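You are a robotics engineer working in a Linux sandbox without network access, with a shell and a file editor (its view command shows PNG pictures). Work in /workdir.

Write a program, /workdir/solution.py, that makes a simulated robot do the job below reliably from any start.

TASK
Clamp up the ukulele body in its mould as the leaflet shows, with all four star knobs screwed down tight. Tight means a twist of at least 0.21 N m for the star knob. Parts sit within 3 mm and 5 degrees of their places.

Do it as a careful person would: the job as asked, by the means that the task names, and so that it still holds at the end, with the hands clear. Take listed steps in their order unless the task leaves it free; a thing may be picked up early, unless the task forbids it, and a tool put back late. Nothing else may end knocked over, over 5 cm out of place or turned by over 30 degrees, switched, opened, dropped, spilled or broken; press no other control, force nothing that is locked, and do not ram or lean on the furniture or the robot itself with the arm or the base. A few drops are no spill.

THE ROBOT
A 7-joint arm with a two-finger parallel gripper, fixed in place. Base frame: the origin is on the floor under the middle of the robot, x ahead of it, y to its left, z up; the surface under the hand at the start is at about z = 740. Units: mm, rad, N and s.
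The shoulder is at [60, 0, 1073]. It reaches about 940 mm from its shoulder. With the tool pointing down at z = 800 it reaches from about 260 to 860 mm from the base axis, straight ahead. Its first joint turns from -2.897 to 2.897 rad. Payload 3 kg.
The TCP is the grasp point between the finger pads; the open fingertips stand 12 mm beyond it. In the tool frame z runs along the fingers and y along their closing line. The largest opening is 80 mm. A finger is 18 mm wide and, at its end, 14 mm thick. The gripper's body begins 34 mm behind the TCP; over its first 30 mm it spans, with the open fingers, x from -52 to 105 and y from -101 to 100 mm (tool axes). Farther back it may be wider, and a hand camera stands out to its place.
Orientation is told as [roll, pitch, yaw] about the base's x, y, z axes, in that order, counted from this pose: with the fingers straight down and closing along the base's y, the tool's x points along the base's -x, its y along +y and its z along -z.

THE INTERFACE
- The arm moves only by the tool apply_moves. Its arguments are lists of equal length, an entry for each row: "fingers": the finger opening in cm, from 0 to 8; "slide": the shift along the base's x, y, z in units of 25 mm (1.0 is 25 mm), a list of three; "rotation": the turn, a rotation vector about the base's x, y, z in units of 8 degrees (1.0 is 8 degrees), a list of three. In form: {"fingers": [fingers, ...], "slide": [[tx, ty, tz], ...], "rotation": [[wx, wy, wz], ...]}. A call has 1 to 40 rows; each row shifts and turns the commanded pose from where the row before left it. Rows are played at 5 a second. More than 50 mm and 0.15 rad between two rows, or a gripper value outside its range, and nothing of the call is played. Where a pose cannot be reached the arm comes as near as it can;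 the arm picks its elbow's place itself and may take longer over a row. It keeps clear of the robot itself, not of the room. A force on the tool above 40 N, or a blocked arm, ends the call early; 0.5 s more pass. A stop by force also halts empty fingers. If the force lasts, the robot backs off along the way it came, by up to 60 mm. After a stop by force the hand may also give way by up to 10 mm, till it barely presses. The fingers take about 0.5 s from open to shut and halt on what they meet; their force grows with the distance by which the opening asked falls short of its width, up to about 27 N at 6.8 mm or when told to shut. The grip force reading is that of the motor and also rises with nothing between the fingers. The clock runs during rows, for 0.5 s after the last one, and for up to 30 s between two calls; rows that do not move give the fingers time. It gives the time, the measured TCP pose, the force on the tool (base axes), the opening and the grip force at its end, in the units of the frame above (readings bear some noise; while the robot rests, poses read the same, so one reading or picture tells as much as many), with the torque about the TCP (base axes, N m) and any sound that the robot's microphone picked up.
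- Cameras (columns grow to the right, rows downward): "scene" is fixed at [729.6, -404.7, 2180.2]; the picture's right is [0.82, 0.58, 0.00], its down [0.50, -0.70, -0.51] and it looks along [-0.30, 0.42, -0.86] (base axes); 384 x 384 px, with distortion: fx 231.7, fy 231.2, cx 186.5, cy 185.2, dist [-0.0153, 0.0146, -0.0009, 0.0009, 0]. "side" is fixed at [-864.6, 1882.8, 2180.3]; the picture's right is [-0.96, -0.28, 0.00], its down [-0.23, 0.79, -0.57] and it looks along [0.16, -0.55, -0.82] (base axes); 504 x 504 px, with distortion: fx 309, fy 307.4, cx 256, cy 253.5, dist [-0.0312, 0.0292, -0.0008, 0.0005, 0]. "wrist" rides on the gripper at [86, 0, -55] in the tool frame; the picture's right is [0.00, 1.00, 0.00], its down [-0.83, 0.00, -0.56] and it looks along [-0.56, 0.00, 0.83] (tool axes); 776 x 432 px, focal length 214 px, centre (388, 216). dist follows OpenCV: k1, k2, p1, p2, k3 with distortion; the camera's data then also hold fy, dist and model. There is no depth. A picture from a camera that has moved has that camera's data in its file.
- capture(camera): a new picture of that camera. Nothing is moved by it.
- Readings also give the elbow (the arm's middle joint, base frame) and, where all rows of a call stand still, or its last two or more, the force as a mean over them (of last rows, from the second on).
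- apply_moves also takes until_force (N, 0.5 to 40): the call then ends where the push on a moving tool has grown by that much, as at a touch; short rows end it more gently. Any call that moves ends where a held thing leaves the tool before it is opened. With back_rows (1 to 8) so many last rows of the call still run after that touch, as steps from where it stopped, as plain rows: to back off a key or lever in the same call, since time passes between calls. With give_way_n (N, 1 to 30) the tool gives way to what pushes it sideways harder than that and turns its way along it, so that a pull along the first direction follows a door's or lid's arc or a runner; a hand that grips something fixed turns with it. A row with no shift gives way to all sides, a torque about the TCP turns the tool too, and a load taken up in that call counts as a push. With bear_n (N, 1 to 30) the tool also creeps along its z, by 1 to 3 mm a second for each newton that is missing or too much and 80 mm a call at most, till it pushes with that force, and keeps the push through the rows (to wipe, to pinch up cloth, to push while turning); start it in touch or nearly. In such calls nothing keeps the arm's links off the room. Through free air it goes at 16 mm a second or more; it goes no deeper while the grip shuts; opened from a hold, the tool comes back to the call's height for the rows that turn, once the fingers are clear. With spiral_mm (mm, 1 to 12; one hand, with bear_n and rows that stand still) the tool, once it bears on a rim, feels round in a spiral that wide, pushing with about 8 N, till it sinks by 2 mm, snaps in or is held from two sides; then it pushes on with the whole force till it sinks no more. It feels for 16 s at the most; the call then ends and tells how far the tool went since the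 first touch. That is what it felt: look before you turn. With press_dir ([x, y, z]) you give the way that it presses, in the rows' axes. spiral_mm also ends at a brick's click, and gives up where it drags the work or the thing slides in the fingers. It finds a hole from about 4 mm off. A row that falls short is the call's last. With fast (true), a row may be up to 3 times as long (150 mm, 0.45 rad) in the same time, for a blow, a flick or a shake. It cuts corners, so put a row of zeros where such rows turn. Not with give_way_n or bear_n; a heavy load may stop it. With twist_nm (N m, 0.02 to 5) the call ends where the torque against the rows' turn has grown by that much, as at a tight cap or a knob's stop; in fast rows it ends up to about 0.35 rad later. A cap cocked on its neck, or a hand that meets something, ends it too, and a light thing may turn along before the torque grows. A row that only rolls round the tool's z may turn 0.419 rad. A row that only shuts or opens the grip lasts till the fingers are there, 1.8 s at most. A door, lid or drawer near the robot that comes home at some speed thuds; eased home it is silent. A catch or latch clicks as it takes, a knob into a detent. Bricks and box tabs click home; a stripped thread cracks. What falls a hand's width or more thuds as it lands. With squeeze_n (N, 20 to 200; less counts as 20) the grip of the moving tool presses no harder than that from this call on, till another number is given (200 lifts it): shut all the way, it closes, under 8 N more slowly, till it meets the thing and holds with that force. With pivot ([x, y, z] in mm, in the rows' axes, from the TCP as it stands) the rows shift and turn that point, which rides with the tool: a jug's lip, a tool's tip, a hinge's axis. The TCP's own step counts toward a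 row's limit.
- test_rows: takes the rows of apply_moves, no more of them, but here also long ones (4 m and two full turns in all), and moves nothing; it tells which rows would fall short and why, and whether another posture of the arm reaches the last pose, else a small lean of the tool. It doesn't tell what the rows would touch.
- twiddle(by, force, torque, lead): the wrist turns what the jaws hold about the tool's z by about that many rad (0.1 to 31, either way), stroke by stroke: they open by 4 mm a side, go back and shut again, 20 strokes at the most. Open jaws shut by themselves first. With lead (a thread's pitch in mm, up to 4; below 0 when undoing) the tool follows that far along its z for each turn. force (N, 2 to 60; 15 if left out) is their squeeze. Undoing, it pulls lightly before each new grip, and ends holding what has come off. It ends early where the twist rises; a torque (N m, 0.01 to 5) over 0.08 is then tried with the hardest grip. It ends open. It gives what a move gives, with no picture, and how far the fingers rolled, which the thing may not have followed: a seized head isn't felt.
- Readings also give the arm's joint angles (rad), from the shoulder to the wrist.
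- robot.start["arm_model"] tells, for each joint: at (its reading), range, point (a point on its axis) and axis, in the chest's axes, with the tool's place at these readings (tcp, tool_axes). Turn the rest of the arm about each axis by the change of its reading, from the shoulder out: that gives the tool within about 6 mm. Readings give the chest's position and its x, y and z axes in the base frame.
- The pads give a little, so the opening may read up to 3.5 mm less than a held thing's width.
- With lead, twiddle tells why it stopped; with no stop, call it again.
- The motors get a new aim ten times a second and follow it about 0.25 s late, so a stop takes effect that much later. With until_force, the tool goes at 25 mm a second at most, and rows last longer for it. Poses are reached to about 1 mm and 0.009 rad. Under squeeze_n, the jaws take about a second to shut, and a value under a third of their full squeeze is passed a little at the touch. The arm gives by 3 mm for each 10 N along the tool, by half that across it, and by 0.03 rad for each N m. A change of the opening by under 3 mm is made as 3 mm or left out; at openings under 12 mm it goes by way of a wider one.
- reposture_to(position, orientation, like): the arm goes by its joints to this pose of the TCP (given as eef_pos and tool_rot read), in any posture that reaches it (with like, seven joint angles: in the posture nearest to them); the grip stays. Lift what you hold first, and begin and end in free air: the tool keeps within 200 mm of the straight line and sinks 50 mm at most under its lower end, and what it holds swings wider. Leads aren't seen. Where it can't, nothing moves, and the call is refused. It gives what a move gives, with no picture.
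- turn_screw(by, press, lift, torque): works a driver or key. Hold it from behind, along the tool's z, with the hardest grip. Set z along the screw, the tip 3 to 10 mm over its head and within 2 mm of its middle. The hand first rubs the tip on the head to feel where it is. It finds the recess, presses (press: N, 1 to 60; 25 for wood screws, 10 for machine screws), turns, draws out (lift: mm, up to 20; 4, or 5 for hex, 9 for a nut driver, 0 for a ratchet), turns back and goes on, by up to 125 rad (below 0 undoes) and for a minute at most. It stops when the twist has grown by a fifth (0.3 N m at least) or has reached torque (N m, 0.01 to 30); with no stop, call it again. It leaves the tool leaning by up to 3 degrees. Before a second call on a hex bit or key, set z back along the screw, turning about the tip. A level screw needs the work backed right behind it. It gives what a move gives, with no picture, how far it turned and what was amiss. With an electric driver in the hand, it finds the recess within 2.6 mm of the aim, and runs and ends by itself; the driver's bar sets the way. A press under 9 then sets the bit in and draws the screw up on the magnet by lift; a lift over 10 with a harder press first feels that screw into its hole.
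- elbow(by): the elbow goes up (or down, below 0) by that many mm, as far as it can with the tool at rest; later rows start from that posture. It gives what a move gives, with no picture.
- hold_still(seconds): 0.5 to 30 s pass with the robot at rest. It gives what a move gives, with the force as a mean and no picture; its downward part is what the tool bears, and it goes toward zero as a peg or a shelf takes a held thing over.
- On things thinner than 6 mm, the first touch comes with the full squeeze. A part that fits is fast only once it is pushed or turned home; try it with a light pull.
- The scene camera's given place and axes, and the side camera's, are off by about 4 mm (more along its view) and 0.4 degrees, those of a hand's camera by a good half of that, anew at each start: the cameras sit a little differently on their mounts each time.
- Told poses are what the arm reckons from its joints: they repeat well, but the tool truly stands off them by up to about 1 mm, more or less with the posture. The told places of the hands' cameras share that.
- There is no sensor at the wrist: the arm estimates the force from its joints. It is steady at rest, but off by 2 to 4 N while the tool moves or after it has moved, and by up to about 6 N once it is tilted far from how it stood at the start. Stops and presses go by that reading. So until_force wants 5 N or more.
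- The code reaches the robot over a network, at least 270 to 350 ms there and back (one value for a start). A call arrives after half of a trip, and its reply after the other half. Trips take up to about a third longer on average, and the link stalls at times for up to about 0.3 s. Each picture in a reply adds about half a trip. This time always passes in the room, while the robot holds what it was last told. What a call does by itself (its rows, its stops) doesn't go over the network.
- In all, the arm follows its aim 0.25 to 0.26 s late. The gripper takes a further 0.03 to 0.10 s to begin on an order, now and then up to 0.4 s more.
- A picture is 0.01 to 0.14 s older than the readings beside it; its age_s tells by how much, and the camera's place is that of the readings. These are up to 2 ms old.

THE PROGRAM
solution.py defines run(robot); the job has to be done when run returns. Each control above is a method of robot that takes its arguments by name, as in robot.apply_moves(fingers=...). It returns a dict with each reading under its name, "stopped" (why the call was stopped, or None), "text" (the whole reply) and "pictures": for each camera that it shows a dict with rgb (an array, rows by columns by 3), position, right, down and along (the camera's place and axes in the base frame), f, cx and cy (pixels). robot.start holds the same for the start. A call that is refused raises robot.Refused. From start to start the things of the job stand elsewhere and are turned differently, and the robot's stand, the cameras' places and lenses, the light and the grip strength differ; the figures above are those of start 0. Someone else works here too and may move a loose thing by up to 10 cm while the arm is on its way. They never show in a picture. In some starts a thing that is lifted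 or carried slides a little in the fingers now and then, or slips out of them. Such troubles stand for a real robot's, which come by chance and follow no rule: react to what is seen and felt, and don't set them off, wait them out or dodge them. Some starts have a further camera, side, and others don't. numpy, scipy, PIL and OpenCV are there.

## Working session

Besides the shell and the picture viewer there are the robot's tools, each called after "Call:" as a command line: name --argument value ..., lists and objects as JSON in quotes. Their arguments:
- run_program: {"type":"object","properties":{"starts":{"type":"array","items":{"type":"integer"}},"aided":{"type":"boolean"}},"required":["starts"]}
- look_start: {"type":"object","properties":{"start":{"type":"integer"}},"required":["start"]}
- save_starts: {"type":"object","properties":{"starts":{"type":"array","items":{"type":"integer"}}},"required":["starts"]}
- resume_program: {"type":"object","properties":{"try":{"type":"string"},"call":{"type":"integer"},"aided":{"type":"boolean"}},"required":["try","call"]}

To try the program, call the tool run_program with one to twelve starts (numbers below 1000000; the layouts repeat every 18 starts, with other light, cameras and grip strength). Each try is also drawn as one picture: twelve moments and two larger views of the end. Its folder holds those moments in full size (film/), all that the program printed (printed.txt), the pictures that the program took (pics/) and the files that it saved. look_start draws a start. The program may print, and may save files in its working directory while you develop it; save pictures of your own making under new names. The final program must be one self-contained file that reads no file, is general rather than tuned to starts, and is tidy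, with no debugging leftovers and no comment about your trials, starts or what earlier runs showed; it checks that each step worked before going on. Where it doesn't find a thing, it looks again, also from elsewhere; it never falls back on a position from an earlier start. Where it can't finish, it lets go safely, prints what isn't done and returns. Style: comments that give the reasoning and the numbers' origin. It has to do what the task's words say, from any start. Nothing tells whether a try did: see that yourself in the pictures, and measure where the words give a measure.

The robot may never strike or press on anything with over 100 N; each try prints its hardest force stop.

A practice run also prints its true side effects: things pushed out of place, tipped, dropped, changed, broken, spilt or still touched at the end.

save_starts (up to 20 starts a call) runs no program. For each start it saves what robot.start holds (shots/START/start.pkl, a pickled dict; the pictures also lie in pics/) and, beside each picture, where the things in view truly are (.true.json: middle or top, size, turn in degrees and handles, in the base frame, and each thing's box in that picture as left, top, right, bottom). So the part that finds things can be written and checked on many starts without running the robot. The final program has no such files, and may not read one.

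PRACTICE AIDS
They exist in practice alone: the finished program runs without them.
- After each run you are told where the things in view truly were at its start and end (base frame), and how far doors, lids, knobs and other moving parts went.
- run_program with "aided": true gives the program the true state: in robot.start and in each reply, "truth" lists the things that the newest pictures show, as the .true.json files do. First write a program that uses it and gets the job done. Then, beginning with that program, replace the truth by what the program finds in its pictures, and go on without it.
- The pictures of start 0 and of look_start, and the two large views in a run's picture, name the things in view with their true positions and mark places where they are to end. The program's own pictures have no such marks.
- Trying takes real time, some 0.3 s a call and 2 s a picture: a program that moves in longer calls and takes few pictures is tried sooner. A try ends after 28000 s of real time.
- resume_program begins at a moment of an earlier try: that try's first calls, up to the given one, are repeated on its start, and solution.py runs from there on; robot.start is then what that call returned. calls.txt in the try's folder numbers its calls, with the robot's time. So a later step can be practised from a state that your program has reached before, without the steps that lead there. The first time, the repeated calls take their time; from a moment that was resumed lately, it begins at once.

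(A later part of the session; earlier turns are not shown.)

```bash
cd /workdir; cat dev/e_arm.py dev/f_find.py
```

```text
# ----------------------------------------------------------------------------
# The arm: what it reaches, what it would touch, and how it is moved
# ----------------------------------------------------------------------------
class Trouble(Exception):
    """A step didn't go as meant."""


class Dropped(Trouble):
    """The part has left the fingers."""


class Missing(Trouble):
    """A part is nowhere to be seen, or can't be taken where it is; trying again won't help."""


class Chain:
    """The arm's joints, from robot.start["arm_model"]."""

    def __init__(self, start):
        model = start["arm_model"]
        chest = pose(start["chest position"], np.array(start["chest axes"]).T)
        self.rest, self.range = np.array(model["at"]), np.array(model["range"])
        self.point = carry(chest, model["point"])
        self.axis = unit(model["axis"]) @ chest[:3, :3].T
        self.tool = chest @ pose(model["tcp"], squared(np.array(model["tool_axes"]).T))
        self.twist = np.zeros((7, 4, 4))
        self.twist[:, :3] = [np.c_[np.cross(np.eye(3), a), np.cross(p, a)] for p, a in zip(self.point, self.axis)]
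        self.shoulder, elbow, wrist = self.point[[0, 3, 5]]
        self.span = np.linalg.norm(elbow - self.shoulder) + np.linalg.norm(wrist - elbow)
        self.wrist = carry(inv(self.tool), wrist)

    def slack(self, tools):
        """How far the arm is from full stretch at these poses. The wrist stands off the tool's axis,
        on whichever side the shoulder is."""
        x, y, z = np.einsum("...ij,...i->j...", tools[..., :3, :3], self.shoulder - tools[..., :3, 3])
        return self.span - np.hypot(z - self.wrist[2], np.hypot(x, y) - np.hypot(*self.wrist[:2]))

    def forward(self, q):
        """The tool's pose, and each joint's point and axis."""
        turn = (q - self.rest)[:, None, None]
        links = np.eye(4) + np.sin(turn) * self.twist + (1 - np.cos(turn)) * (self.twist @ self.twist)
        for k in range(1, 7):
            links[k] = links[k - 1] @ links[k]
        points, axes = (links[:, :3, :3] @ np.dstack([self.point, self.axis])).transpose(2, 0, 1)
        return links[6] @ self.tool, points + links[:, :3, 3], axes

    def solve(self, T, q, lift=0.0):
        """Joint angles near q that reach T, or None. `lift` draws the elbow up on the way. A joint at
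        its stop is left out, which near the base swings the elbow aside, as the robot does too.
        The last joint's stops are left to the caller."""
        low, high = np.vstack([self.range[:6] + [0.02, -0.02], [-np.inf, np.inf]]).T
        damping, elbow = 50 * np.eye(6), np.eye(7)[2]
        for _ in range(50):
            tool, points, axes = self.forward(q)
            error = gap(tool, T) * [1, 1, 1, 200, 200, 200]      # a rad counts as 200 mm
            if error @ error < 0.25:
                return q
            J, free = np.vstack([np.cross(axes, tool[:3, 3] - points).T, 200 * axes.T]), np.ones(7)
            for _ in range(2):
                inverse = (J * free).T @ np.linalg.inv((J * free) @ J.T + damping)
                step = inverse @ error - lift * free.min() * q[2] * (elbow - inverse[2] @ J)
                free = free * ~((q <= low) & (step < 0) | (q >= high) & (step > 0))
                if free.all():
                    break
            q = np.clip(q + step / max(1, np.abs(step).max() / 0.4), low, high)

    def roll_left(self, q):
        """How far the last joint is from its nearer stop."""
        return min(q[6] - self.range[6, 0], self.range[6, 1] - q[6])

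    def fold_left(self, q):
        """How far the elbow is from being folded up to its stop."""
        return self.range[3, 1] - q[3]

    def posture(self, T):
        """The elbow-up posture for T, or None. Where the elbow has to swing aside it may go either way, so
        both must do, and not by over 1.25 rad. The last joint keeps some play for an elbow that strays."""
        if self.slack(T) < 0:
            return None
        bearing = np.arctan2(T[1, 3], T[0, 3] - self.shoulder[0])
        for swing in (0.3, -0.3):
            q = np.array([bearing - swing, 0.4, swing, 1.8, 0, 0.94, 0])
            q[6] = rotvec(self.forward(q)[0][:3, :3].T @ T[:3, :3])[2]
            q = self.solve(T, q, lift=0.5)
            if q is None:
                return None
            q[6] = self.range[6].mean() + wrap(q[6] - self.range[6].mean())
            if self.roll_left(q) < 0.25 or self.fold_left(q) < 0.03 and abs(q[2]) > 1.25:
                return None
            if self.fold_left(q) > 0.1:
                break
        return q

    def balls(self, q):
        """Wrist and forearm as balls (x, y, z, radius); the forearm bulges along the wrist's axis."""
        _, points, axes = self.forward(q)
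        back = unit(points[3] - points[5])
        return np.array([np.r_[points[5] + along * back + aside * axes[5], radius] for along, aside, radius in
                         ((0, 0, 60), (0, 65, 55), (0, -65, 55), (80, 50, 55), (80, -50, 55), (170, 0, 75), (270, 0, 70))])


def hand_boxes(opening):
    """The hand as rounded boxes (x0, x1, y0, y1, z0, z1, radius) in the tool's frame."""
    half = opening / 2
    finger = [(9, 14, -6, 12), (10, 22, -17, -6), (10.5, 28, -34, -17)]      # half width, thickness, z0, z1
    return np.array([(-x, x, half, half + y, z0, z1, 0) for x, y, z0, z1 in finger]
                    + [(-x, x, -half - y, -half, z0, z1, 0) for x, y, z0, z1 in finger]
                    + [(-19, 19, -96, 96, -58, -39, 5), (-26, 26, -97, 97, -100, -62, 7),      # body
                       (-52, 0, -20, 20, -85, -45, 0), (21, 89, 0, 0, -63, -63, 17),           # its lug, the camera
                       (-30, 30, -40, 40, -130, -130, 35), (0, 0, 0, 0, -215, -150, 52)])      # flange, last joint


def nearest(points, boxes):
    """How near the points come to the rounded boxes."""
    out = np.maximum(np.maximum(boxes[:, 0:6:2] - points[:, None], points[:, None] - boxes[:, 1:6:2]), 0)
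    return np.min(np.sqrt(np.einsum("ijk,ijk->ij", out, out)) - boxes[:, 6], initial=np.inf)


class Space:
    """What stands around, for telling how near the robot comes to it."""
    ROOMY = 20.0      # larger clearances aren't told apart

    def __init__(self, mould, things):
        self.to_mould = inv(mould)
        self.cloud = np.vstack([np.zeros((0, 3))] + [carry(t.T, t.skin) for t in things])
        self.columns = np.vstack([self.cloud.T, np.ones(len(self.cloud))]).astype(np.float32, order="C")

    def level(self, points):
        """The height of the workboard or the bench under each point."""
        x, y, _ = carry(self.to_mould, points).T
        return np.where((x > BOARD_X[0]) & (x < BOARD_X[1]) & (np.abs(y) < BOARD_Y), BOARD, BENCH)

    def ground(self, points):
        """The bench beyond the work isn't surveyed, so it is taken to be piled with things: low ones
        at the two ends, tall ones along the wall."""
        x, y, _ = carry(self.to_mould, points).T
        return self.level(points) + np.max([70 * (y < -550), 20 * (y > 610), 80 * (x > 440), 220 * (x > 540)], 0)

    def sunk(self, thing, T):
        """How deep a thing at T would stick in the bench, or the other things in its first prism."""
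        points, depth = carry(T, thing.skin), thing.shape[0].depths(carry(inv(T), self.cloud))
        # A point just over the workboard's edge may belong to a thing that leans on it.
        under = np.min([self.level(points + step) for step in 2.5 * np.vstack([np.eye(3)[:2], -np.eye(3)[:2]])], 0)
        return max(np.max(under - points[:, 2]), 2 * depth.max(initial=0))

    def over_ground(self, poses, boxes):
        """How far the boxes stay above the ground, for each of these poses."""
        corners = np.where(CORNERS[:, None], boxes[:, 0:6:2], boxes[:, 1:6:2]).reshape(-1, 3)
        points = (corners @ poses[:, :3, :3].transpose(0, 2, 1) + poses[:, None, :3, 3]).reshape(-1, 3)
        return np.min((points[:, 2] - self.ground(points)).reshape(len(poses), -1) - np.tile(boxes[:, 6], 8), 1)

    def boxes_clear(self, T, boxes):
        clear = self.over_ground(T[None], boxes)[0]
        if clear < 0:
            return clear
        local = inv(T)[:3].astype(np.float32) @ self.columns
        reach = boxes[:, 6:] + self.ROOMY
        low, high = np.float32([(boxes[:, 0:6:2] - reach).min(0), (boxes[:, 1:6:2] + reach).max(0)])[..., None]
        return min(clear, self.ROOMY, nearest(local[:, np.all((local > low) & (local < high), 0)].T, boxes))

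    def balls_clear(self, balls):
        under = balls[:, 2] - balls[:, 3]
        high = self.cloud[self.columns[2] > under.min() - self.ROOMY]
        away = cdist(high, balls[:, :3]) - balls[:, 3]
        return min(np.min(under - self.ground(balls[:, :3])), np.min(away, initial=self.ROOMY))

    def hand_clear(self, tool, opening):
        return self.boxes_clear(tool, hand_boxes(opening))

    def thing_clear(self, thing, T):
        return self.boxes_clear(T, np.r_[np.c_[thing.low, thing.high].ravel(), 0][None])


def between(A, B, pace=35.0, spin=0.0):
    """Poses from A (left out) to B, a row apart. The turn about the vertical is made apart from
    the rest, so that a `spin` of a whole turn can send it the other way round."""
    turn = B[:3, :3] @ A[:3, :3].T
    yaw = np.arctan2(turn[1, 0] - turn[0, 1], turn[0, 0] + turn[1, 1])
    lean, way = rotvec(rot(-Z * yaw) @ turn), B[:3, 3] - A[:3, 3]
    yaw -= spin * np.sign(yaw)
    rows = int(max(np.linalg.norm(way), 250 * (abs(yaw) + np.linalg.norm(lean))) / pace) + 1
    return [pose(A[:3, 3] + t * way, rot(Z * yaw * t) @ rot(lean * t) @ A[:3, :3])
            for t in np.arange(1, rows + 1) / rows]


class Arm:
    def __init__(self, robot):
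        self.robot, self.chain = robot, Chain(robot.start)
        self.note(robot.start)
        self.aim, self.fingers = self.tool, 80.0      # what the robot was last told
        picture = robot.start["pictures"]["wrist"]
        self.mount = Mount(picture, self.tool)
        self.first_view = View(picture, self.tool, self.opening, self.mount)

    def note(self, reply):
        self.tool = pose(reply["eef_pos"], Rotation.from_euler("xyz", reply["tool_rot"]).as_matrix() @ DOWN)
        self.joints, self.force = np.array(reply["joint angles"]), np.array(reply["force"])
        self.opening, self.reply = reply["opening"], reply

    def rest(self):
        """Waits for the arm to settle: the wrist still turns a little after a move's reply."""
        self.note(self.robot.hold_still(seconds=0.5))

    def look(self):
        self.rest()
        return View(self.robot.capture(camera="wrist")["pictures"]["wrist"], self.tool, self.opening, self.mount)

    def play(self, poses, **options):
        """Goes through the poses, a row each. Returns why the robot stopped short, if it did."""
        for first in range(0, len(poses), 40):
            rows = poses[first:first + 40]
            steps = np.array([gap(A, B) for A, B in zip([self.aim] + rows, rows)])
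            self.note(self.robot.apply_moves(fingers=[self.fingers / 10] * len(rows), slide=(steps[:, :3] / 25).tolist(),
                                             rotation=(steps[:, 3:] / deg(8)).tolist(), **options))
            self.aim = rows[-1]
            if self.reply["stopped"]:
                return self.halted()

    def halted(self):
        """Why the last call was stopped, if it was. The robot's aim is then where it stands."""
        stopped = self.reply["stopped"]
        if stopped:
            self.aim = self.tool
            if "left the tool" in stopped:
                raise Dropped("a part slipped from the fingers")
        return stopped

    def glide(self, poses):
        """Moves through free air."""
        self.landed(self.play(poses + poses[-1:] * 2))

    def landed(self, stopped):
        off, turned = apart(self.aim, self.tool)
        # A landing has a lasting error of up to 1.5 mm and a chance one of 0.3 mm. Later steps
        # are counted from where the arm truly got, less some of the chance.
        self.aim = nudged(self.aim, gap(self.aim, self.tool) * (1 if off > 0.8 or turned > 0.006 else 0.6))
        if stopped or off > 6 or turned > 0.05:
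            raise Trouble(stopped or "the arm didn't get where it was sent")

    def line(self, goal, pace=20.0):
        self.glide(between(self.aim, goal, pace))

    def creep(self, goal, pace=3.0):
        """Moves till it touches something: 8 N is twice the error of the force reading."""
        return self.play(between(self.aim, goal, pace), until_force=8)

    def set_fingers(self, opening):
        self.fingers = opening
        self.play([self.aim])

    def follows(self, poses, q, needed, space, load):
        """The posture after following the poses from q, if each is in reach and as clear as needed."""
        for T, least in zip(poses, np.broadcast_to(needed, len(poses))):
            q = self.chain.solve(T, q)
            if q is None or self.chain.roll_left(q) < 0.03 or self.clearance(T, q, space, load) < least:
                return None
        return q

    def clearance(self, T, q, space, load):
        return min(space.hand_clear(T, max(self.opening, self.fingers)), space.balls_clear(self.chain.balls(q)),
                   space.thing_clear(load, T @ load.held) if load else space.ROOMY)

    def routes(self, goal, end, space, load):
        """Ways to the goal, lowest first, that go straight up, across and straight down: the rows up, the
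        posture after them, the two ends of the way across, the rows down and the clearance that these need."""
        start = self.aim
        at_start, at_goal = self.clearance(start, self.joints, space, load), self.clearance(goal, end, space, load)
        for least, rise in itertools.product((6, 0.5), (0, 25, 55, 90, 140, 210)):
            A, B = (raised(T, max(start[2, 3], goal[2, 3]) + rise - T[2, 3]) for T in (start, goal))
            up = between(start, A)
            q = self.follows(up, self.joints, min(least, at_start - 1), space, load)
            if q is not None:
                yield up, q, B, between(B, goal), min(least, at_goal - 1)

    def by_rows(self, goal, end, space, load, inwards):
        """Rows to the goal, with the way across clear by 12 mm and bowed towards the robot by `inwards`,
        and the posture that they end in."""
        for (up, q, B, down, needed), spin in itertools.product(self.routes(goal, end, space, load), (0, 2 * np.pi)):
            across = between(up[-1], B, spin=spin)
            bow = inwards * np.sin(np.pi * np.arange(1, len(across) + 1) / len(across))
            across = [shifted(T, -by * unit(T[:3, 3] * [1, 1, 0])) for T, by in zip(across, bow)]
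            across = [T for a, b in zip(up[-1:] + across, across) for T in between(a, b, 40)]
            last = self.follows(across + down, q, [12] * (len(across) - 1) + [needed] * (len(down) + 1), space, load)
            if last is not None:
                return up + across + down, last
        return None, None

    def by_joints(self, goal, end, space, load):
        """Goes to the goal, across by the joints, if that way is clear. Tells whether it was."""
        for up, q, B, down, needed in self.routes(goal, end, space, load):
            over = self.follows(between(goal, B), end, needed, space, load)
            if over is None:
                continue
            postures = np.linspace(q, over, int(np.abs(over - q).max() / 0.06) + 2)
            way = [self.chain.forward(posture)[0] for posture in postures]
            # The robot would seek a way of its own if this one strayed by 200 mm or sank by 50.
            points = np.array([T[:3, 3] for T in way])
            strays = cdist(points, np.linspace(points[0], points[-1], 30)).min(1).max()
            if (strays < 150 and points[:, 2].min() > B[2, 3] - 35
                    and all(self.clearance(T, posture, space, load) > 15 for T, posture in zip(way, postures))):
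                say('  hop', q, over, strays)  #DBG
                self.glide(up)
                try:
                    self.note(self.robot.reposture_to(position=B[:3, 3].tolist(), like=over.tolist(),
                                                      orientation=Rotation.from_matrix(B[:3, :3] @ DOWN).as_euler("xyz").tolist()))
                except self.robot.Refused as refusal:
                    say('  REFUSED', refusal)  #DBG
                    return False
                say('  hopped', self.joints - over, gap(B, self.tool) * DEG)  #DBG
                self.aim = B
                self.landed(self.halted())
                self.glide(down)
                return True
        return False

    def travel(self, goal, space, load=None):
        """Goes to the goal by a clear way, and tells whether there was one. In rows the robot picks its own
        elbow and wrist, which wind up from move to move. Where they would end far from the posture that
        the plans expect, or can't follow, it goes by its joints."""
        end = self.chain.posture(goal)
        if end is None:
            return False
        rows, last = self.by_rows(goal, end, space, load, 0)
        if (rows is None or np.abs(last - end).max() > 0.7) and self.by_joints(goal, end, space, load):
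            return True
        # A bow leads round the leaflet, or round the robot's own base.
        for inwards in (0, 130, -80):
            rows, _ = self.by_rows(goal, end, space, load, inwards)
            if rows:
                self.glide(rows)
                return True
        return False
# ----------------------------------------------------------------------------
# Finding things whose place isn't known
# ----------------------------------------------------------------------------
def find_leaflet(views, mould, others):
    """Tries places behind the workboard for the one where the card's front is paler (bluer) just
    within its border than just outside it. Returns the fitted pose, or None."""
    up = unit([139, 0, 262])
    flank = np.linspace(10, 200, 8)[:, None] * up
    border = np.vstack([np.linspace(-200, 200, 16)[:, None] * Y, flank + 210 * Y, flank - 210 * Y]) + 2.5 * Z
    inwards = np.repeat([up, -Y, Y], [16, 8, 8], 0)
    spots = np.array([(x, y, BENCH) for x in range(190, 440, 6) for y in range(-220, 260, 8)])
    masks = [view.clear_of(view.hand() + others) for view in views]
    best, found = 0.25, None
    for yaw in deg(np.arange(-30, 31, 2)):
        total, count = 0, 0
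        for view, mask in zip(views, masks):
            inner, outer = (view.project(carry(mould, spots[:, None] + (border + by * inwards) @ rot(Z * yaw).T))
                            for by in (5, -7))
            seen = lookup(mask, inner) * lookup(mask, outer)
            step = lookup(view.image[..., 2], inner) - lookup(view.image[..., 2], outer)
            total, count = total + np.sum(np.tanh(step / 60) * seen, 1), count + seen.sum(1)
        score = total / (count + 15)
        if score.max() > best:
            best, found = score.max(), mould @ flat(*spots[score.argmax()], yaw) @ LEAFLET_FRAME
    if found is not None:
        return fit(views, LEAFLET, found, [10, 10, 0.3, 0, 0, 0.05], others, spacing=8)[0]


def find_mould(view):
    """The mould's likeliest pose in one picture, and how well the picture bears it out."""
    spots = np.mgrid[-100:900:12, -800:800:12, 0:1].reshape(3, -1).T.astype(float)
    stances = [flat(0, 0, 0, yaw) for yaw in deg(np.arange(0, 360, 6))]
    guesses = sweep([Grain(view)], MOULD[:1], stances, spots, 12, 12)
    # The two ends look alike from afar, so each guess is tried the other way round too.
    return max((fit([view], MOULD, T @ twin, [20, 20, 5, 0, 0, 0.1], reaches=(10, 8, 5, 3, 2), spacing=5)
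                for T in guesses for twin in turns(2)), key=lambda found: found[1], default=(None, 0))


def slants(part, tolerance):
    """The directions that may point up in a leaning part, so many that no corner's height changes by
    much more than the tolerance from one to the next. Nothing here props a part up by over 110 mm."""
    z, angle = np.linspace(-1, 1, 1500), 2.4 * np.arange(1500)      # a spiral, evenly over the sphere
    ups = np.c_[np.sqrt(1 - z * z) * np.cos(angle), np.sqrt(1 - z * z) * np.sin(angle), z]
    corners = np.where(CORNERS, part.low, part.high) - part.middle
    ups, kept = np.vstack([part.ups, ups[np.ptp(ups @ part.skin.T, axis=1) < 110]]), []
    while len(ups):
        kept.append(ups[0])
        twins = part.twins[:, :3, :3] @ ups[0]
        ups = ups[np.abs((ups[:, None] - twins) @ corners.T).max(2).min(1) > tolerance]
    return kept


class Finder:
    """Looks for parts in a set of views, among the things that are known."""

    def __init__(self, views, known, space):
        self.views, self.space = views, space
        self.others = [(thing.screen, thing.T) for thing in known]
        floor, standing = ([(t.shape, t.T) for t in known if t.done == done] for done in (True, False))
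        self.grains = [Grain(view, standing, floor) for view in views]

    def spots(self, centres, radius, cell):
        """Places to lie on, a cell apart within a radius of the centres: on the bench, and at each level of the
        work in the mould. Those that most views don't see are left out."""
        xy = np.array(centres)[:, :2]
        (x0, y0), (x1, y1) = xy.min(0) - radius, xy.max(0) + radius + 1
        spots = np.mgrid[x0:x1:cell, y0:y1:cell, 0:1].reshape(3, -1).T
        spots = spots[cdist(spots[:, :2], xy).min(1) <= radius]
        on_mould = np.all(np.abs(carry(self.space.to_mould, spots)[:, :2]) < MOULD[0].high[:2], 1)
        spots = np.vstack([(spots + self.space.level(spots)[:, None] * Z)[~on_mould]]
                          + [spots[on_mould] + z * Z for z in (FLOOR, RIM, SIDE_TOP + 1, BAR_TOP)])
        return spots[2 * sum(~hidden_by(self.others, spots + 15 * Z, view.eye) for view in self.views) >= len(self.views)]

    def places(self, part, centres, radius, most):
        """The likeliest places of a part that lies flat, by a coarse sweep."""
        cell, places = np.clip(part.radius / 8, 4, 6.5), []
        stances = part.stances(part.ups, 1.7 * cell / part.radius)
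        for T in sweep(self.grains, part.shape[:2], stances, self.spots(centres, radius, cell), cell, 8 * most):
            if all(np.linalg.norm(part.centre(T) - place) > 20 for place in places):
                places.append(part.centre(T))
        return places[:most]

    def oddities(self, centres, radius, most):
        """The places where most looks like an unknown thing, whatever its shape and slant."""
        points, places = self.spots(centres, radius, 5) + 12 * Z, []
        if len(points):
            corners, shown = np.sum([grain.corners(points, 10) for grain in self.grains], 0)
            score = corners / (shown + 1)
            while len(places) < most and score.max() > 0.12:      # bare bench stays under that
                places.append(points[score.argmax()])
                score[np.linalg.norm(points - places[-1], axis=1) < 30] = 0
        return places

    def lying(self, part, place):
        """(rating, pose) of a part that lies flat near a place."""
        cell = np.clip(part.radius / 20, 2.5, 5)
        stances, spots = part.stances(part.ups, 1.7 * cell / part.radius), self.spots([place], 8 * cell, cell)
        return [self.rate(part, T) for T in sweep(self.grains, part.shape[:2], stances, spots, cell, 4)]

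    def leaning(self, part, place):
        """The same for a part that leans any way, perhaps on top of something."""
        cell = np.clip(part.radius / 12, 3.5, 9)
        stances, spots = part.stances(slants(part, 2 * cell), 2 * cell / part.radius), self.spots([place], 10 * cell, cell)
        spots = np.vstack([spots + k * cell * Z for k in ((0, 1) if part.radius < 45 else (0, 2, 4))])
        spots = spots[np.unique(np.round(spots / cell), axis=0, return_index=True)[1]]
        return [self.rate(part, T) for T in sweep(self.grains, part.shape[:2], stances, spots, cell, 12)]

    def rate(self, part, T):
        """Fits a guess. What is sunk into the bench or stuck in another thing is an illusion."""
        T, share = fit(self.views, part.shape, T, [4, 4, 4, 0.15, 0.15, 0.15], self.others,
                       (5, 3, 2, 1.5) if part.radius < 45 else (12, 8, 8, 5, 3, 2, 1.5), max(1.5, part.radius / 25))
        return share - 0.05 * max(0, self.space.sunk(part, T) - 2), T
```

```bash
cd /workdir; cat dev/f_plan.py dev/g_cell.py
```

```text
# ----------------------------------------------------------------------------
# Planning how a part gets to its seat
# ----------------------------------------------------------------------------
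def backed(tool, by):
    return shifted(tool, -by * tool[:3, 2])


class Move:
    """Takes a part, seen as lying at `start`, with a grip and brings it to `end`."""

    def __init__(self, cost, grip, start, end):
        self.cost, self.grip, self.start, self.end = cost, grip, start, end


class Planner:
    """A part that lies badly is first set down in one of the `staged` poses and taken anew: leaning the
    hand one way to take it and the other way to set it down turns it over by up to a right angle."""
    HOVER = 50.0      # the hand closes in on a part from this far
    DROP = 2.5        # where the hand can't get lower, a part may be let go this far above a free spot

    def __init__(self, chain, space, part, seat, staged):
        self.chain, self.space, self.part, self.seat, self.staged = chain, space, part, seat, functools.cache(staged)
        self.known = {}

    def slant_cost(self, tools):
        """Beyond 57 degrees, or 40 about its own x, the hand's body would be on the bench. Leaning out
        of the arm's plane takes much turning of the wrist."""
        down, rolled = -tools[..., 2, 2], np.abs(tools[..., 2, 1])
        aside = np.abs(np.sum(tools[..., :3, 2] * unit(np.cross(Z, tools[..., :3, 3] - self.chain.shoulder)), -1))
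        fine = (down > 0.54) & (rolled < 0.65) & (self.chain.slack(tools) > 2)
        return np.where(fine, 2 * (1 - down) + 2 * rolled + 0.5 * aside, np.inf)

    def room_cost(self, tool, opening):
        """Grows as the hand nears things and the joints their ends; infinite where it won't do."""
        clear = self.space.hand_clear(tool, opening)
        q = self.chain.posture(tool) if clear > 0.8 else None
        if q is None or self.chain.posture(backed(tool, self.HOVER)) is None:
            return np.inf
        clear = min([clear, self.space.balls_clear(self.chain.balls(q)) - 5]
                    + [self.space.hand_clear(backed(tool, by), opening) for by in (12, 28, self.HOVER)])
        joints = 0.3 / max(q[3] - 0.3, 0.1) + 0.1 / self.chain.fold_left(q) + 0.2 / self.chain.roll_left(q) + 0.5 * abs(q[4])
        return 3 / clear + joints if clear > 0.8 else np.inf

    def easiest(self, poses, costs, tool, opening):
        """The cheapest of the first three poses of the part at which the hand can be with this grip."""
        found = []
        if np.any(costs < np.inf):      # the bench alone rules out most poses, and is quickly tested
            costs = np.where(self.space.over_ground(poses @ tool, hand_boxes(opening)) > 0.8, costs, np.inf)
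        for k in np.argsort(costs):
            if np.isinf(costs[k]) or len(found) == 3:
                break
            cost = costs[k] + self.room_cost(poses[k] @ tool, opening)
            found += [(cost, poses[k])] if cost < np.inf else []
        return min(found, key=lambda f: f[0], default=(np.inf, None))

    def resting(self, tool, opening):
        """Where to put the part down with the tool at this pose in its frame, or None."""
        ends = np.reshape([S @ self.part.twins for S in self.staged()], (-1, 4, 4))
        for drop in (self.DROP, 3 * self.DROP, 8 * self.DROP):
            poses = pose(drop * Z) @ ends
            end = self.easiest(poses, self.slant_cost(poses @ tool) + 3 * (np.abs(ends[:, 2, 2]) < 0.9), tool, opening)[1]
            if end is not None:
                return raised(end, -drop)

    def arrivals(self, stops):
        """The grips and the end poses for the first move of a way with that many stops, the least cost
        of each pair of them, and a store for the best end of each grip."""
        if stops not in self.known:
            grips, ends = self.part.grips, [(self.seat, 0.0)]
            if stops:
                onward = [(S, self.way(S, stops - 1, 2)) for S in self.staged()]
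                grips, ends = self.part.holds, [(raised(S, self.DROP), move.cost) for S, move in onward if move]
            later = np.repeat([cost for _, cost in ends], len(self.part.twins))
            ends = np.reshape([S @ self.part.twins for S, _ in ends], (-1, 4, 4))
            self.known[stops] = grips, ends, np.array([self.slant_cost(ends @ grip.T) + later for grip in grips]), {}
        return self.known[stops]

    def way(self, T, stops, enough=10):
        """The first move of a way from T to the seat with that many stops, or None."""
        grips, ends, leaving, best = self.arrivals(stops)
        starts, found = T @ self.part.twins, []
        taking = self.slant_cost(starts @ np.array([grip.T for grip in grips])[:, None])
        least = [grip.cost for grip in grips] + taking.min(1) + leaving.min(1, initial=np.inf)
        for k in np.argsort(least)[:np.sum(least < np.inf)]:
            if k not in best:
                best[k] = self.easiest(ends, leaving[k], grips[k].T, grips[k].after)
            more, end = best[k]
            if end is not None:
                cost, start = self.easiest(starts, taking[k], grips[k].T, grips[k].before)
                if start is not None:
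                    found.append(Move(grips[k].cost + cost + more, grips[k], start, raised(end, -self.DROP * (stops > 0))))
            if len(found) == enough:
                break
        return min(found, key=lambda move: move.cost, default=None)

    def takeable(self, T):
        """Whether any proper grip gets at the part."""
        starts = T @ self.part.twins
        return any(self.easiest(starts, self.slant_cost(starts @ grip.T), grip.T, grip.before)[1] is not None
                   for grip in self.part.holds)

    def leaning(self, point):
        """The hand at a point, leaning out from the robot as it must far out or next to the leaflet."""
        bearing = np.arctan2(point[1], point[0] - self.chain.shoulder[0])
        leans = [rot(Z * bearing) @ rot(deg([aside, -out, 0])) for out in (0, 8, 15, 22, 30, 38, 46)
                 for aside in (0, -12, 12, -24, 24, -36, 36)]
        return np.array([pose(point, lean @ rot(Z * deg(spin)) @ DOWN) for lean in leans for spin in range(0, 360, 10)])

    def askew_grip(self, T, cloud, tool):
        """What comes between the pads with the hand at `tool`, as a grip; None if too little does."""
        part, local = self.part, inv(T) @ tool
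        # The pads have to meet two faces that the jaws can span, within the angle at which they hold by friction.
        skew = np.arccos(min(1, np.max(np.abs(local[:3, 1]) * (part.high - part.low < 60))))
        if skew > deg(52):
            return None
        x, y, z = carry(inv(tool), cloud).T
        passed, under = (np.abs(x) < 11) & (z < 14), (np.abs(x) < 8) & (np.abs(z - 3) < 8)
        if not under.any() or z[passed].min() < -25 or np.ptp(y[passed]) > 68:
            return None
        cells = len(np.unique(np.round(x[under] / 3) + 10 * np.round(z[under] / 3)))      # 36 fill a pad
        at = local[:3, 3] + local[:3, 1] * (y[passed].min() + y[passed].max()) / 2
        cost = 40 / cells + 4 * skew + np.linalg.norm(at - part.middle) / 20
        return Grip(at, local[:3, 1], np.ptp(y[passed]), local[:3, 2], cost, True) if cells > 7 else None

    def anyhow(self, T):
        """A move that fetches a part which no proper grip gets at, or None."""
        part, options = self.part, []
        cloud = carry(T, np.vstack([prism.skin(2.5) for prism in part.shape]))
        along = np.arange(-36, 37, 12)
        along = along[np.abs(along) < part.radius - 12, None] * np.eye(3)[np.argmax(part.high - part.low)]
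        for point, back in itertools.product(carry(T, part.middle + along), (0, 6, 12, 20)):
            tools = self.leaning(point)
            tools[:, :3, 3] -= back * tools[:, :3, 2]
            tools[:, 2, 3] += np.maximum(0, 2 - self.space.over_ground(tools, hand_boxes(40)))
            grips = [self.askew_grip(T, cloud, tool) for tool in tools[self.slant_cost(tools) < np.inf]]
            options += [(grip.cost + self.slant_cost(T @ grip.T), grip) for grip in grips if grip]
        found = []
        for cost, grip in sorted(options, key=lambda option: option[0]):
            cost += self.room_cost(T @ grip.T, grip.before) if cost < np.inf else 0
            end = self.resting(grip.T, grip.after) if cost < np.inf else None
            found += [Move(cost, grip, T, end)] if end is not None else []
            if len(found) == 25:
                break
        return min(found, key=lambda move: move.cost, default=None)


# ----------------------------------------------------------------------------
# The workplace: where things are, and looking at them
# ----------------------------------------------------------------------------
def missing_kinds(parts):
    """One part of each shape that has no known place, with the number of them."""
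    missing = [part for part in parts if part.T is None]
    return [(part, sum(other.shape is part.shape for other in missing))
            for part in {id(part.shape): part for part in missing}.values()]


class Workplace:
    SURE = 0.72      # a true pose has over 0.8 of its edges borne out, a false one seldom over 0.7

    def __init__(self, robot):
        self.arm = Arm(robot)
        self.mould, self.rests = Thing("mould", MOULD, done=True), Thing("rests", RESTS, screen=[])
        # As a screen it is a little lower, so that it doesn't hide the foot of what stands on it.
        self.board = Thing("workboard", WORKBOARD, screen=[box(*BOARD_X, -BOARD_Y, BOARD_Y, BENCH, BOARD - 2)], done=True)
        self.leaflet = Thing("leaflet", LEAFLET)
        self.parts = kit()
        self.load = None      # the part in the hand

    def things(self, without=()):
        return [t for t in [self.mould, self.board, self.rests, self.leaflet] + self.parts
                if t.T is not None and t is not self.load and t not in without]

    def space(self, *without):
        return Space(self.mould.T, self.things(without))

    def screens(self, view, thing):
        """The bodies that may hide a thing in a view."""
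        bodies = [(t.screen, t.T) for t in self.things([thing])]
        if self.load not in (None, thing):
            bodies.append((self.load.shape, view.tool @ self.load.held))
        return bodies

    def lose(self, part, T):
        """Forgets a part's pose; it was at T last."""
        part.last_seen, part.T, self.load = T, None, None

    def travel(self, goal):
        if not self.arm.travel(goal, self.space(), self.load):
            raise Trouble("no clear way for the arm")

    def look_at(self, spot, distance, turn=0.0, pitch=0.3):
        """A picture of a spot, with the camera facing `turn` away from the arm's own direction or
        as near to that as the arm can; None if it can't. At a pitch of 0.6 the camera looks straight down."""
        outwards = np.arctan2(spot[1], spot[0] - self.arm.chain.shoulder[0])
        space = self.space()
        for further, less, aside in itertools.product((1, 1.4, 2), (0, 0.3, 0.6), (0, -0.5, 0.5, -1)):
            R = rot(Z * (outwards + turn + aside * np.copysign(1, turn))) @ rot(Y * (pitch - less)) @ DOWN
            camera = pose(R=R) @ self.arm.mount.T
            goal = pose(spot - camera[:3, 3] - further * distance * camera[:3, 2], R)
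            # The hand stays above any part that may stand there unseen.
            if goal[2, 3] > BOARD + 85 and space.hand_clear(goal, 80) > 12 and self.arm.travel(goal, space, self.load):
                return self.arm.look()

    def spot_mould(self):
        """Finds the mould roughly: in the first picture, else from high up on an arc over the bench."""
        arm, view = self.arm, self.arm.first_view
        for bearing in (0, 0.7, -0.7, 1.4, -1.4, None):
            T, share = find_mould(view)
            if share > self.SURE:
                return T
            if bearing is not None:
                arm.line(raised(arm.aim, max(0, 1130 - arm.aim[2, 3])))
                arm.line(flat(0, 0, 1130, bearing) @ pose((470, 0, 0), rot(Y * 0.25) @ DOWN), 35)
                view = arm.look()
        raise Trouble("the mould isn't to be seen")

    def survey(self):
        """Finds the mould and the leaflet, and calibrates the camera on the mould."""
        self.mould.T = self.board.T = self.rests.T = self.spot_mould()
        # Till the leaflet is seen, it is taken to stand right behind the workboard.
        self.leaflet.T = self.mould.T @ flat(BOARD_X[1], 0, BENCH) @ LEAFLET_FRAME
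        views = []
        for x, y, z, yaw, pitch in ((70, 0, 1010, 0, 0), (20, 0, 930, 0, 0.45), (0, 0, 930, 1.57, 0), (0, 0, 930, 2.8, 0),
                                    (0, 0, 930, -1.4, 0), (0, 0, 930, 0, -0.15)):
            goal = self.mould.T @ pose((x, y, z), rot(Z * yaw) @ rot(Y * pitch) @ DOWN)
            if self.arm.chain.posture(goal) is not None:
                self.travel(goal)
                views.append(self.arm.look())
        self.mould.T = self.board.T = self.rests.T = M = calibrate(views, MOULD, self.mould.T)
        say('mould', M[:3, 3], np.degrees(yaw_of(M)), borne_out(views, MOULD, M))  #DBG
        if borne_out(views, MOULD, M) < self.SURE:
            raise Trouble("the mould doesn't look as it should")
        # Parts with a rest are expected on it; each is looked at before it is taken.
        for part in self.parts:
            part.T = None if part.home is None else M @ part.home
        found = find_leaflet([views[0], views[-1]], M, [(BAR, M @ place) for place in BAR_HOMES])
        self.leaflet.T = self.leaflet.T if found is None else found

    def take_stock(self):
        """Finds the loose parts. They are laid out in the leaflet's order, the blocks and the spreader
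        near the braces and the knobs near the washers, so that is where the search begins."""
        knobs = [part for part in self.parts if part.shape is KNOB]
        others = [part for part in self.parts if part.home is None and part not in knobs]
        for parts, centres in ((others, [(220, -210), (220, -350)]), (knobs, [(-80, 410), (140, 420)])):
            centres = [carry(self.mould.T, (x, y, BOARD)) for x, y in centres]
            # A part that is still missing then may be hidden by another; it is hunted when its turn comes.
            for part in parts:
                part.last_seen = pose(np.mean(centres, 0))
            self.search(parts, self.views_of(centres, 210, ((0.5, 0.3), (-0.5, 0.1))), centres, 150)

    def hunt(self, part):
        """Looks for a part where it was last, then ever farther from there over all the bench that is in reach."""
        near = part.centre(part.last_seen) * [1, 1, 0]
        near[2] = RIM if np.linalg.norm(near - self.mould.T[:3, 3]) < 170 else BOARD
        spots = carry(self.mould.T, [(x, y, BOARD) for x in (-60, 100, 260) for y in range(-480, 481, 160)])
        for k, spot in enumerate([near, near] + sorted(spots, key=lambda spot: np.linalg.norm(spot - near))):
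            say('hunt', part.name, k, carry(inv(self.mould.T), spot))  #DBG
            if k > 3: return  #DBG
            twist = 0.6 * (k % 2)
            views = self.views_of([spot], 210, ((twist, 0.3), (twist + 0.9, 0.2), (twist - 0.9, 0.2)))
            self.review(views, spot)
            self.search([part], views, [spot], 125, twist)
            if part.T is not None:
                return

    def views_of(self, centres, distance, looks):
        self.arm.fingers = 80
        views = [self.look_at(centre, distance, turn, pitch) for centre in centres for turn, pitch in looks]
        return [view for view in views if view]

    def review(self, views, spot):
        """Corrects the poses of the loose parts round a spot: whatever moved one may have nudged others."""
        for part in self.parts if views else ():
            if part.T is not None and not part.done and np.linalg.norm(part.centre() - spot) < 170:
                T, share = fit(views, part.shape, part.T, (4, 4, 0.3, 0.005, 0.005, 0.1), self.screens(views[0], part),
                               (8, 5, 3, 2, 1.5))
                say('  review', part.name, gap(part.T, T) * DEG, share)  #DBG
                part.T = T if share > 0.62 else part.T

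    def search(self, parts, views, centres, radius, twist=0.0):
        """Gives a place to those of the parts that the views show within a radius of the centres."""
        if not views:
            return
        far = Finder(views, self.things(), self.space())
        guesses = [(*guess, part) for part, count in missing_kinds(parts)
                   for place in far.places(part, centres, radius, count + 2) for guess in far.lying(part, place)]
        self.assign(parts, guesses + [(*far.rate(part, part.last_seen), part) for part in parts if part.T is None], 0.8)
        # What is left unexplained is looked at from close by.
        tried = []
        while missing_kinds(parts) and len(tried) < len(parts) + 2:
            far = Finder(views, self.things(), self.space())
            lists = [far.places(part, centres, radius, 3) for part, _ in missing_kinds(parts)]
            # A big part shows by its shape even where it leans, a small one rather as something odd.
            lists.insert(1 if parts[0].radius > 60 else 0, far.oddities(centres, radius, 4))
            place = next((place for places in itertools.zip_longest(*lists) for place in places
                          if place is not None and all(np.linalg.norm(place - other) > 20 for other in tried)), None)
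            if place is None:
                return
            tried.append(place)
            say('closer look', carry(inv(self.mould.T), place))  #DBG
            close = self.views_of([place], max(150, 1.5 * parts[0].radius), ((twist + 0.7, 0.45), (twist - 0.7, 0.15)))
            near = Finder(close, self.things(), self.space())
            for poses, least in ((near.lying, 0.82), (near.leaning, self.SURE)) if close else ():
                if self.assign(parts, [(*guess, part) for part, _ in missing_kinds(parts) for guess in poses(part, place)], least):
                    break

    def assign(self, parts, guesses, least):
        """Takes the guesses (rating, pose, a part of that kind) best first. Tells if any was taken."""
        say('guesses', [(g[2].name[:4], round(float(g[0]), 2)) for g in sorted(guesses, key=lambda guess: -guess[0])[:8]])  #DBG
        taken = False
        for rating, T, kind in sorted(guesses, key=lambda guess: -guess[0]):
            part = next((part for part in parts if part.shape is kind.shape and part.T is None), None)
            if part and rating > least and self.vacant(part, T):
                part.T, taken = self.settled(part, T), True
                say('found', part.name, rating, self.tell(part))  #DBG
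        return taken

    def vacant(self, part, T):
        centres = [other.centre() for other in self.parts if other.T is not None and other.radius < 60]
        return self.space(part).sunk(part, T) < 5 and all(np.linalg.norm(part.centre(T) - c) > 12 for c in centres)

    def settled(self, part, T):
        """Pictures tell height and slant least well: a part that nearly lies flat does so exactly."""
        ups = np.array([twin[:3, :3] @ up for twin in part.twins for up in part.ups]) @ T[:3, :3].T
        up = ups[ups[:, 2].argmax()]
        level = nudged(T, np.r_[0, 0, 0, np.cross(up, Z)])
        points = carry(level, part.skin)
        above = np.min(points[:, 2] - self.space().level(points))
        return raised(level, -above) if up[2] > np.cos(deg(4.5)) and abs(above) < 3 else T

    def staged(self, part):
        """The poses in which a part may be set down on its way. Each way of lying gets the place on the
        workboard that has most room round it and is easy to reach, about where the sides stood."""
        if part.shape is SOUNDBOARD:      # off its rests, too little of it is left to grip
            return [self.mould.T @ part.home]
        spots = np.array([(x, y, BOARD) for x in range(-80, 81, 20) for y in range(-380, -199, 10)])
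        reach = np.linalg.norm((carry(self.mould.T, spots) - self.arm.chain.shoulder)[:, :2], axis=1)
        cloud = carry(inv(self.mould.T), self.space(part).cloud)
        others, found = KDTree(cloud[cloud[:, 2] > BOARD + 2, :2]), []
        for stance in part.stances(part.ups, deg(30)):
            outline = np.unique(np.round(carry(stance, part.skin)[:, :2] / 8), axis=0) * 8 + spots[:, None, :2]
            room = others.query(outline)[0].min(1) * (outline[..., 0].min(1) > BOARD_X[0])
            best = np.argmax(np.where(room > 12, np.minimum(room, 100) - 0.2 * np.abs(reach - 500), -np.inf))
            found += [self.mould.T @ shifted(stance, spots[best])] if room[best] > 12 else []
        return found

    def tell(self, part):  #DBG
        T = inv(self.mould.T) @ part.T  #DBG
        return f"at {part.centre(T).round(1)} up {T[2, :3].round(2)} x {T[:3, 0].round(2)}"  #DBG
```

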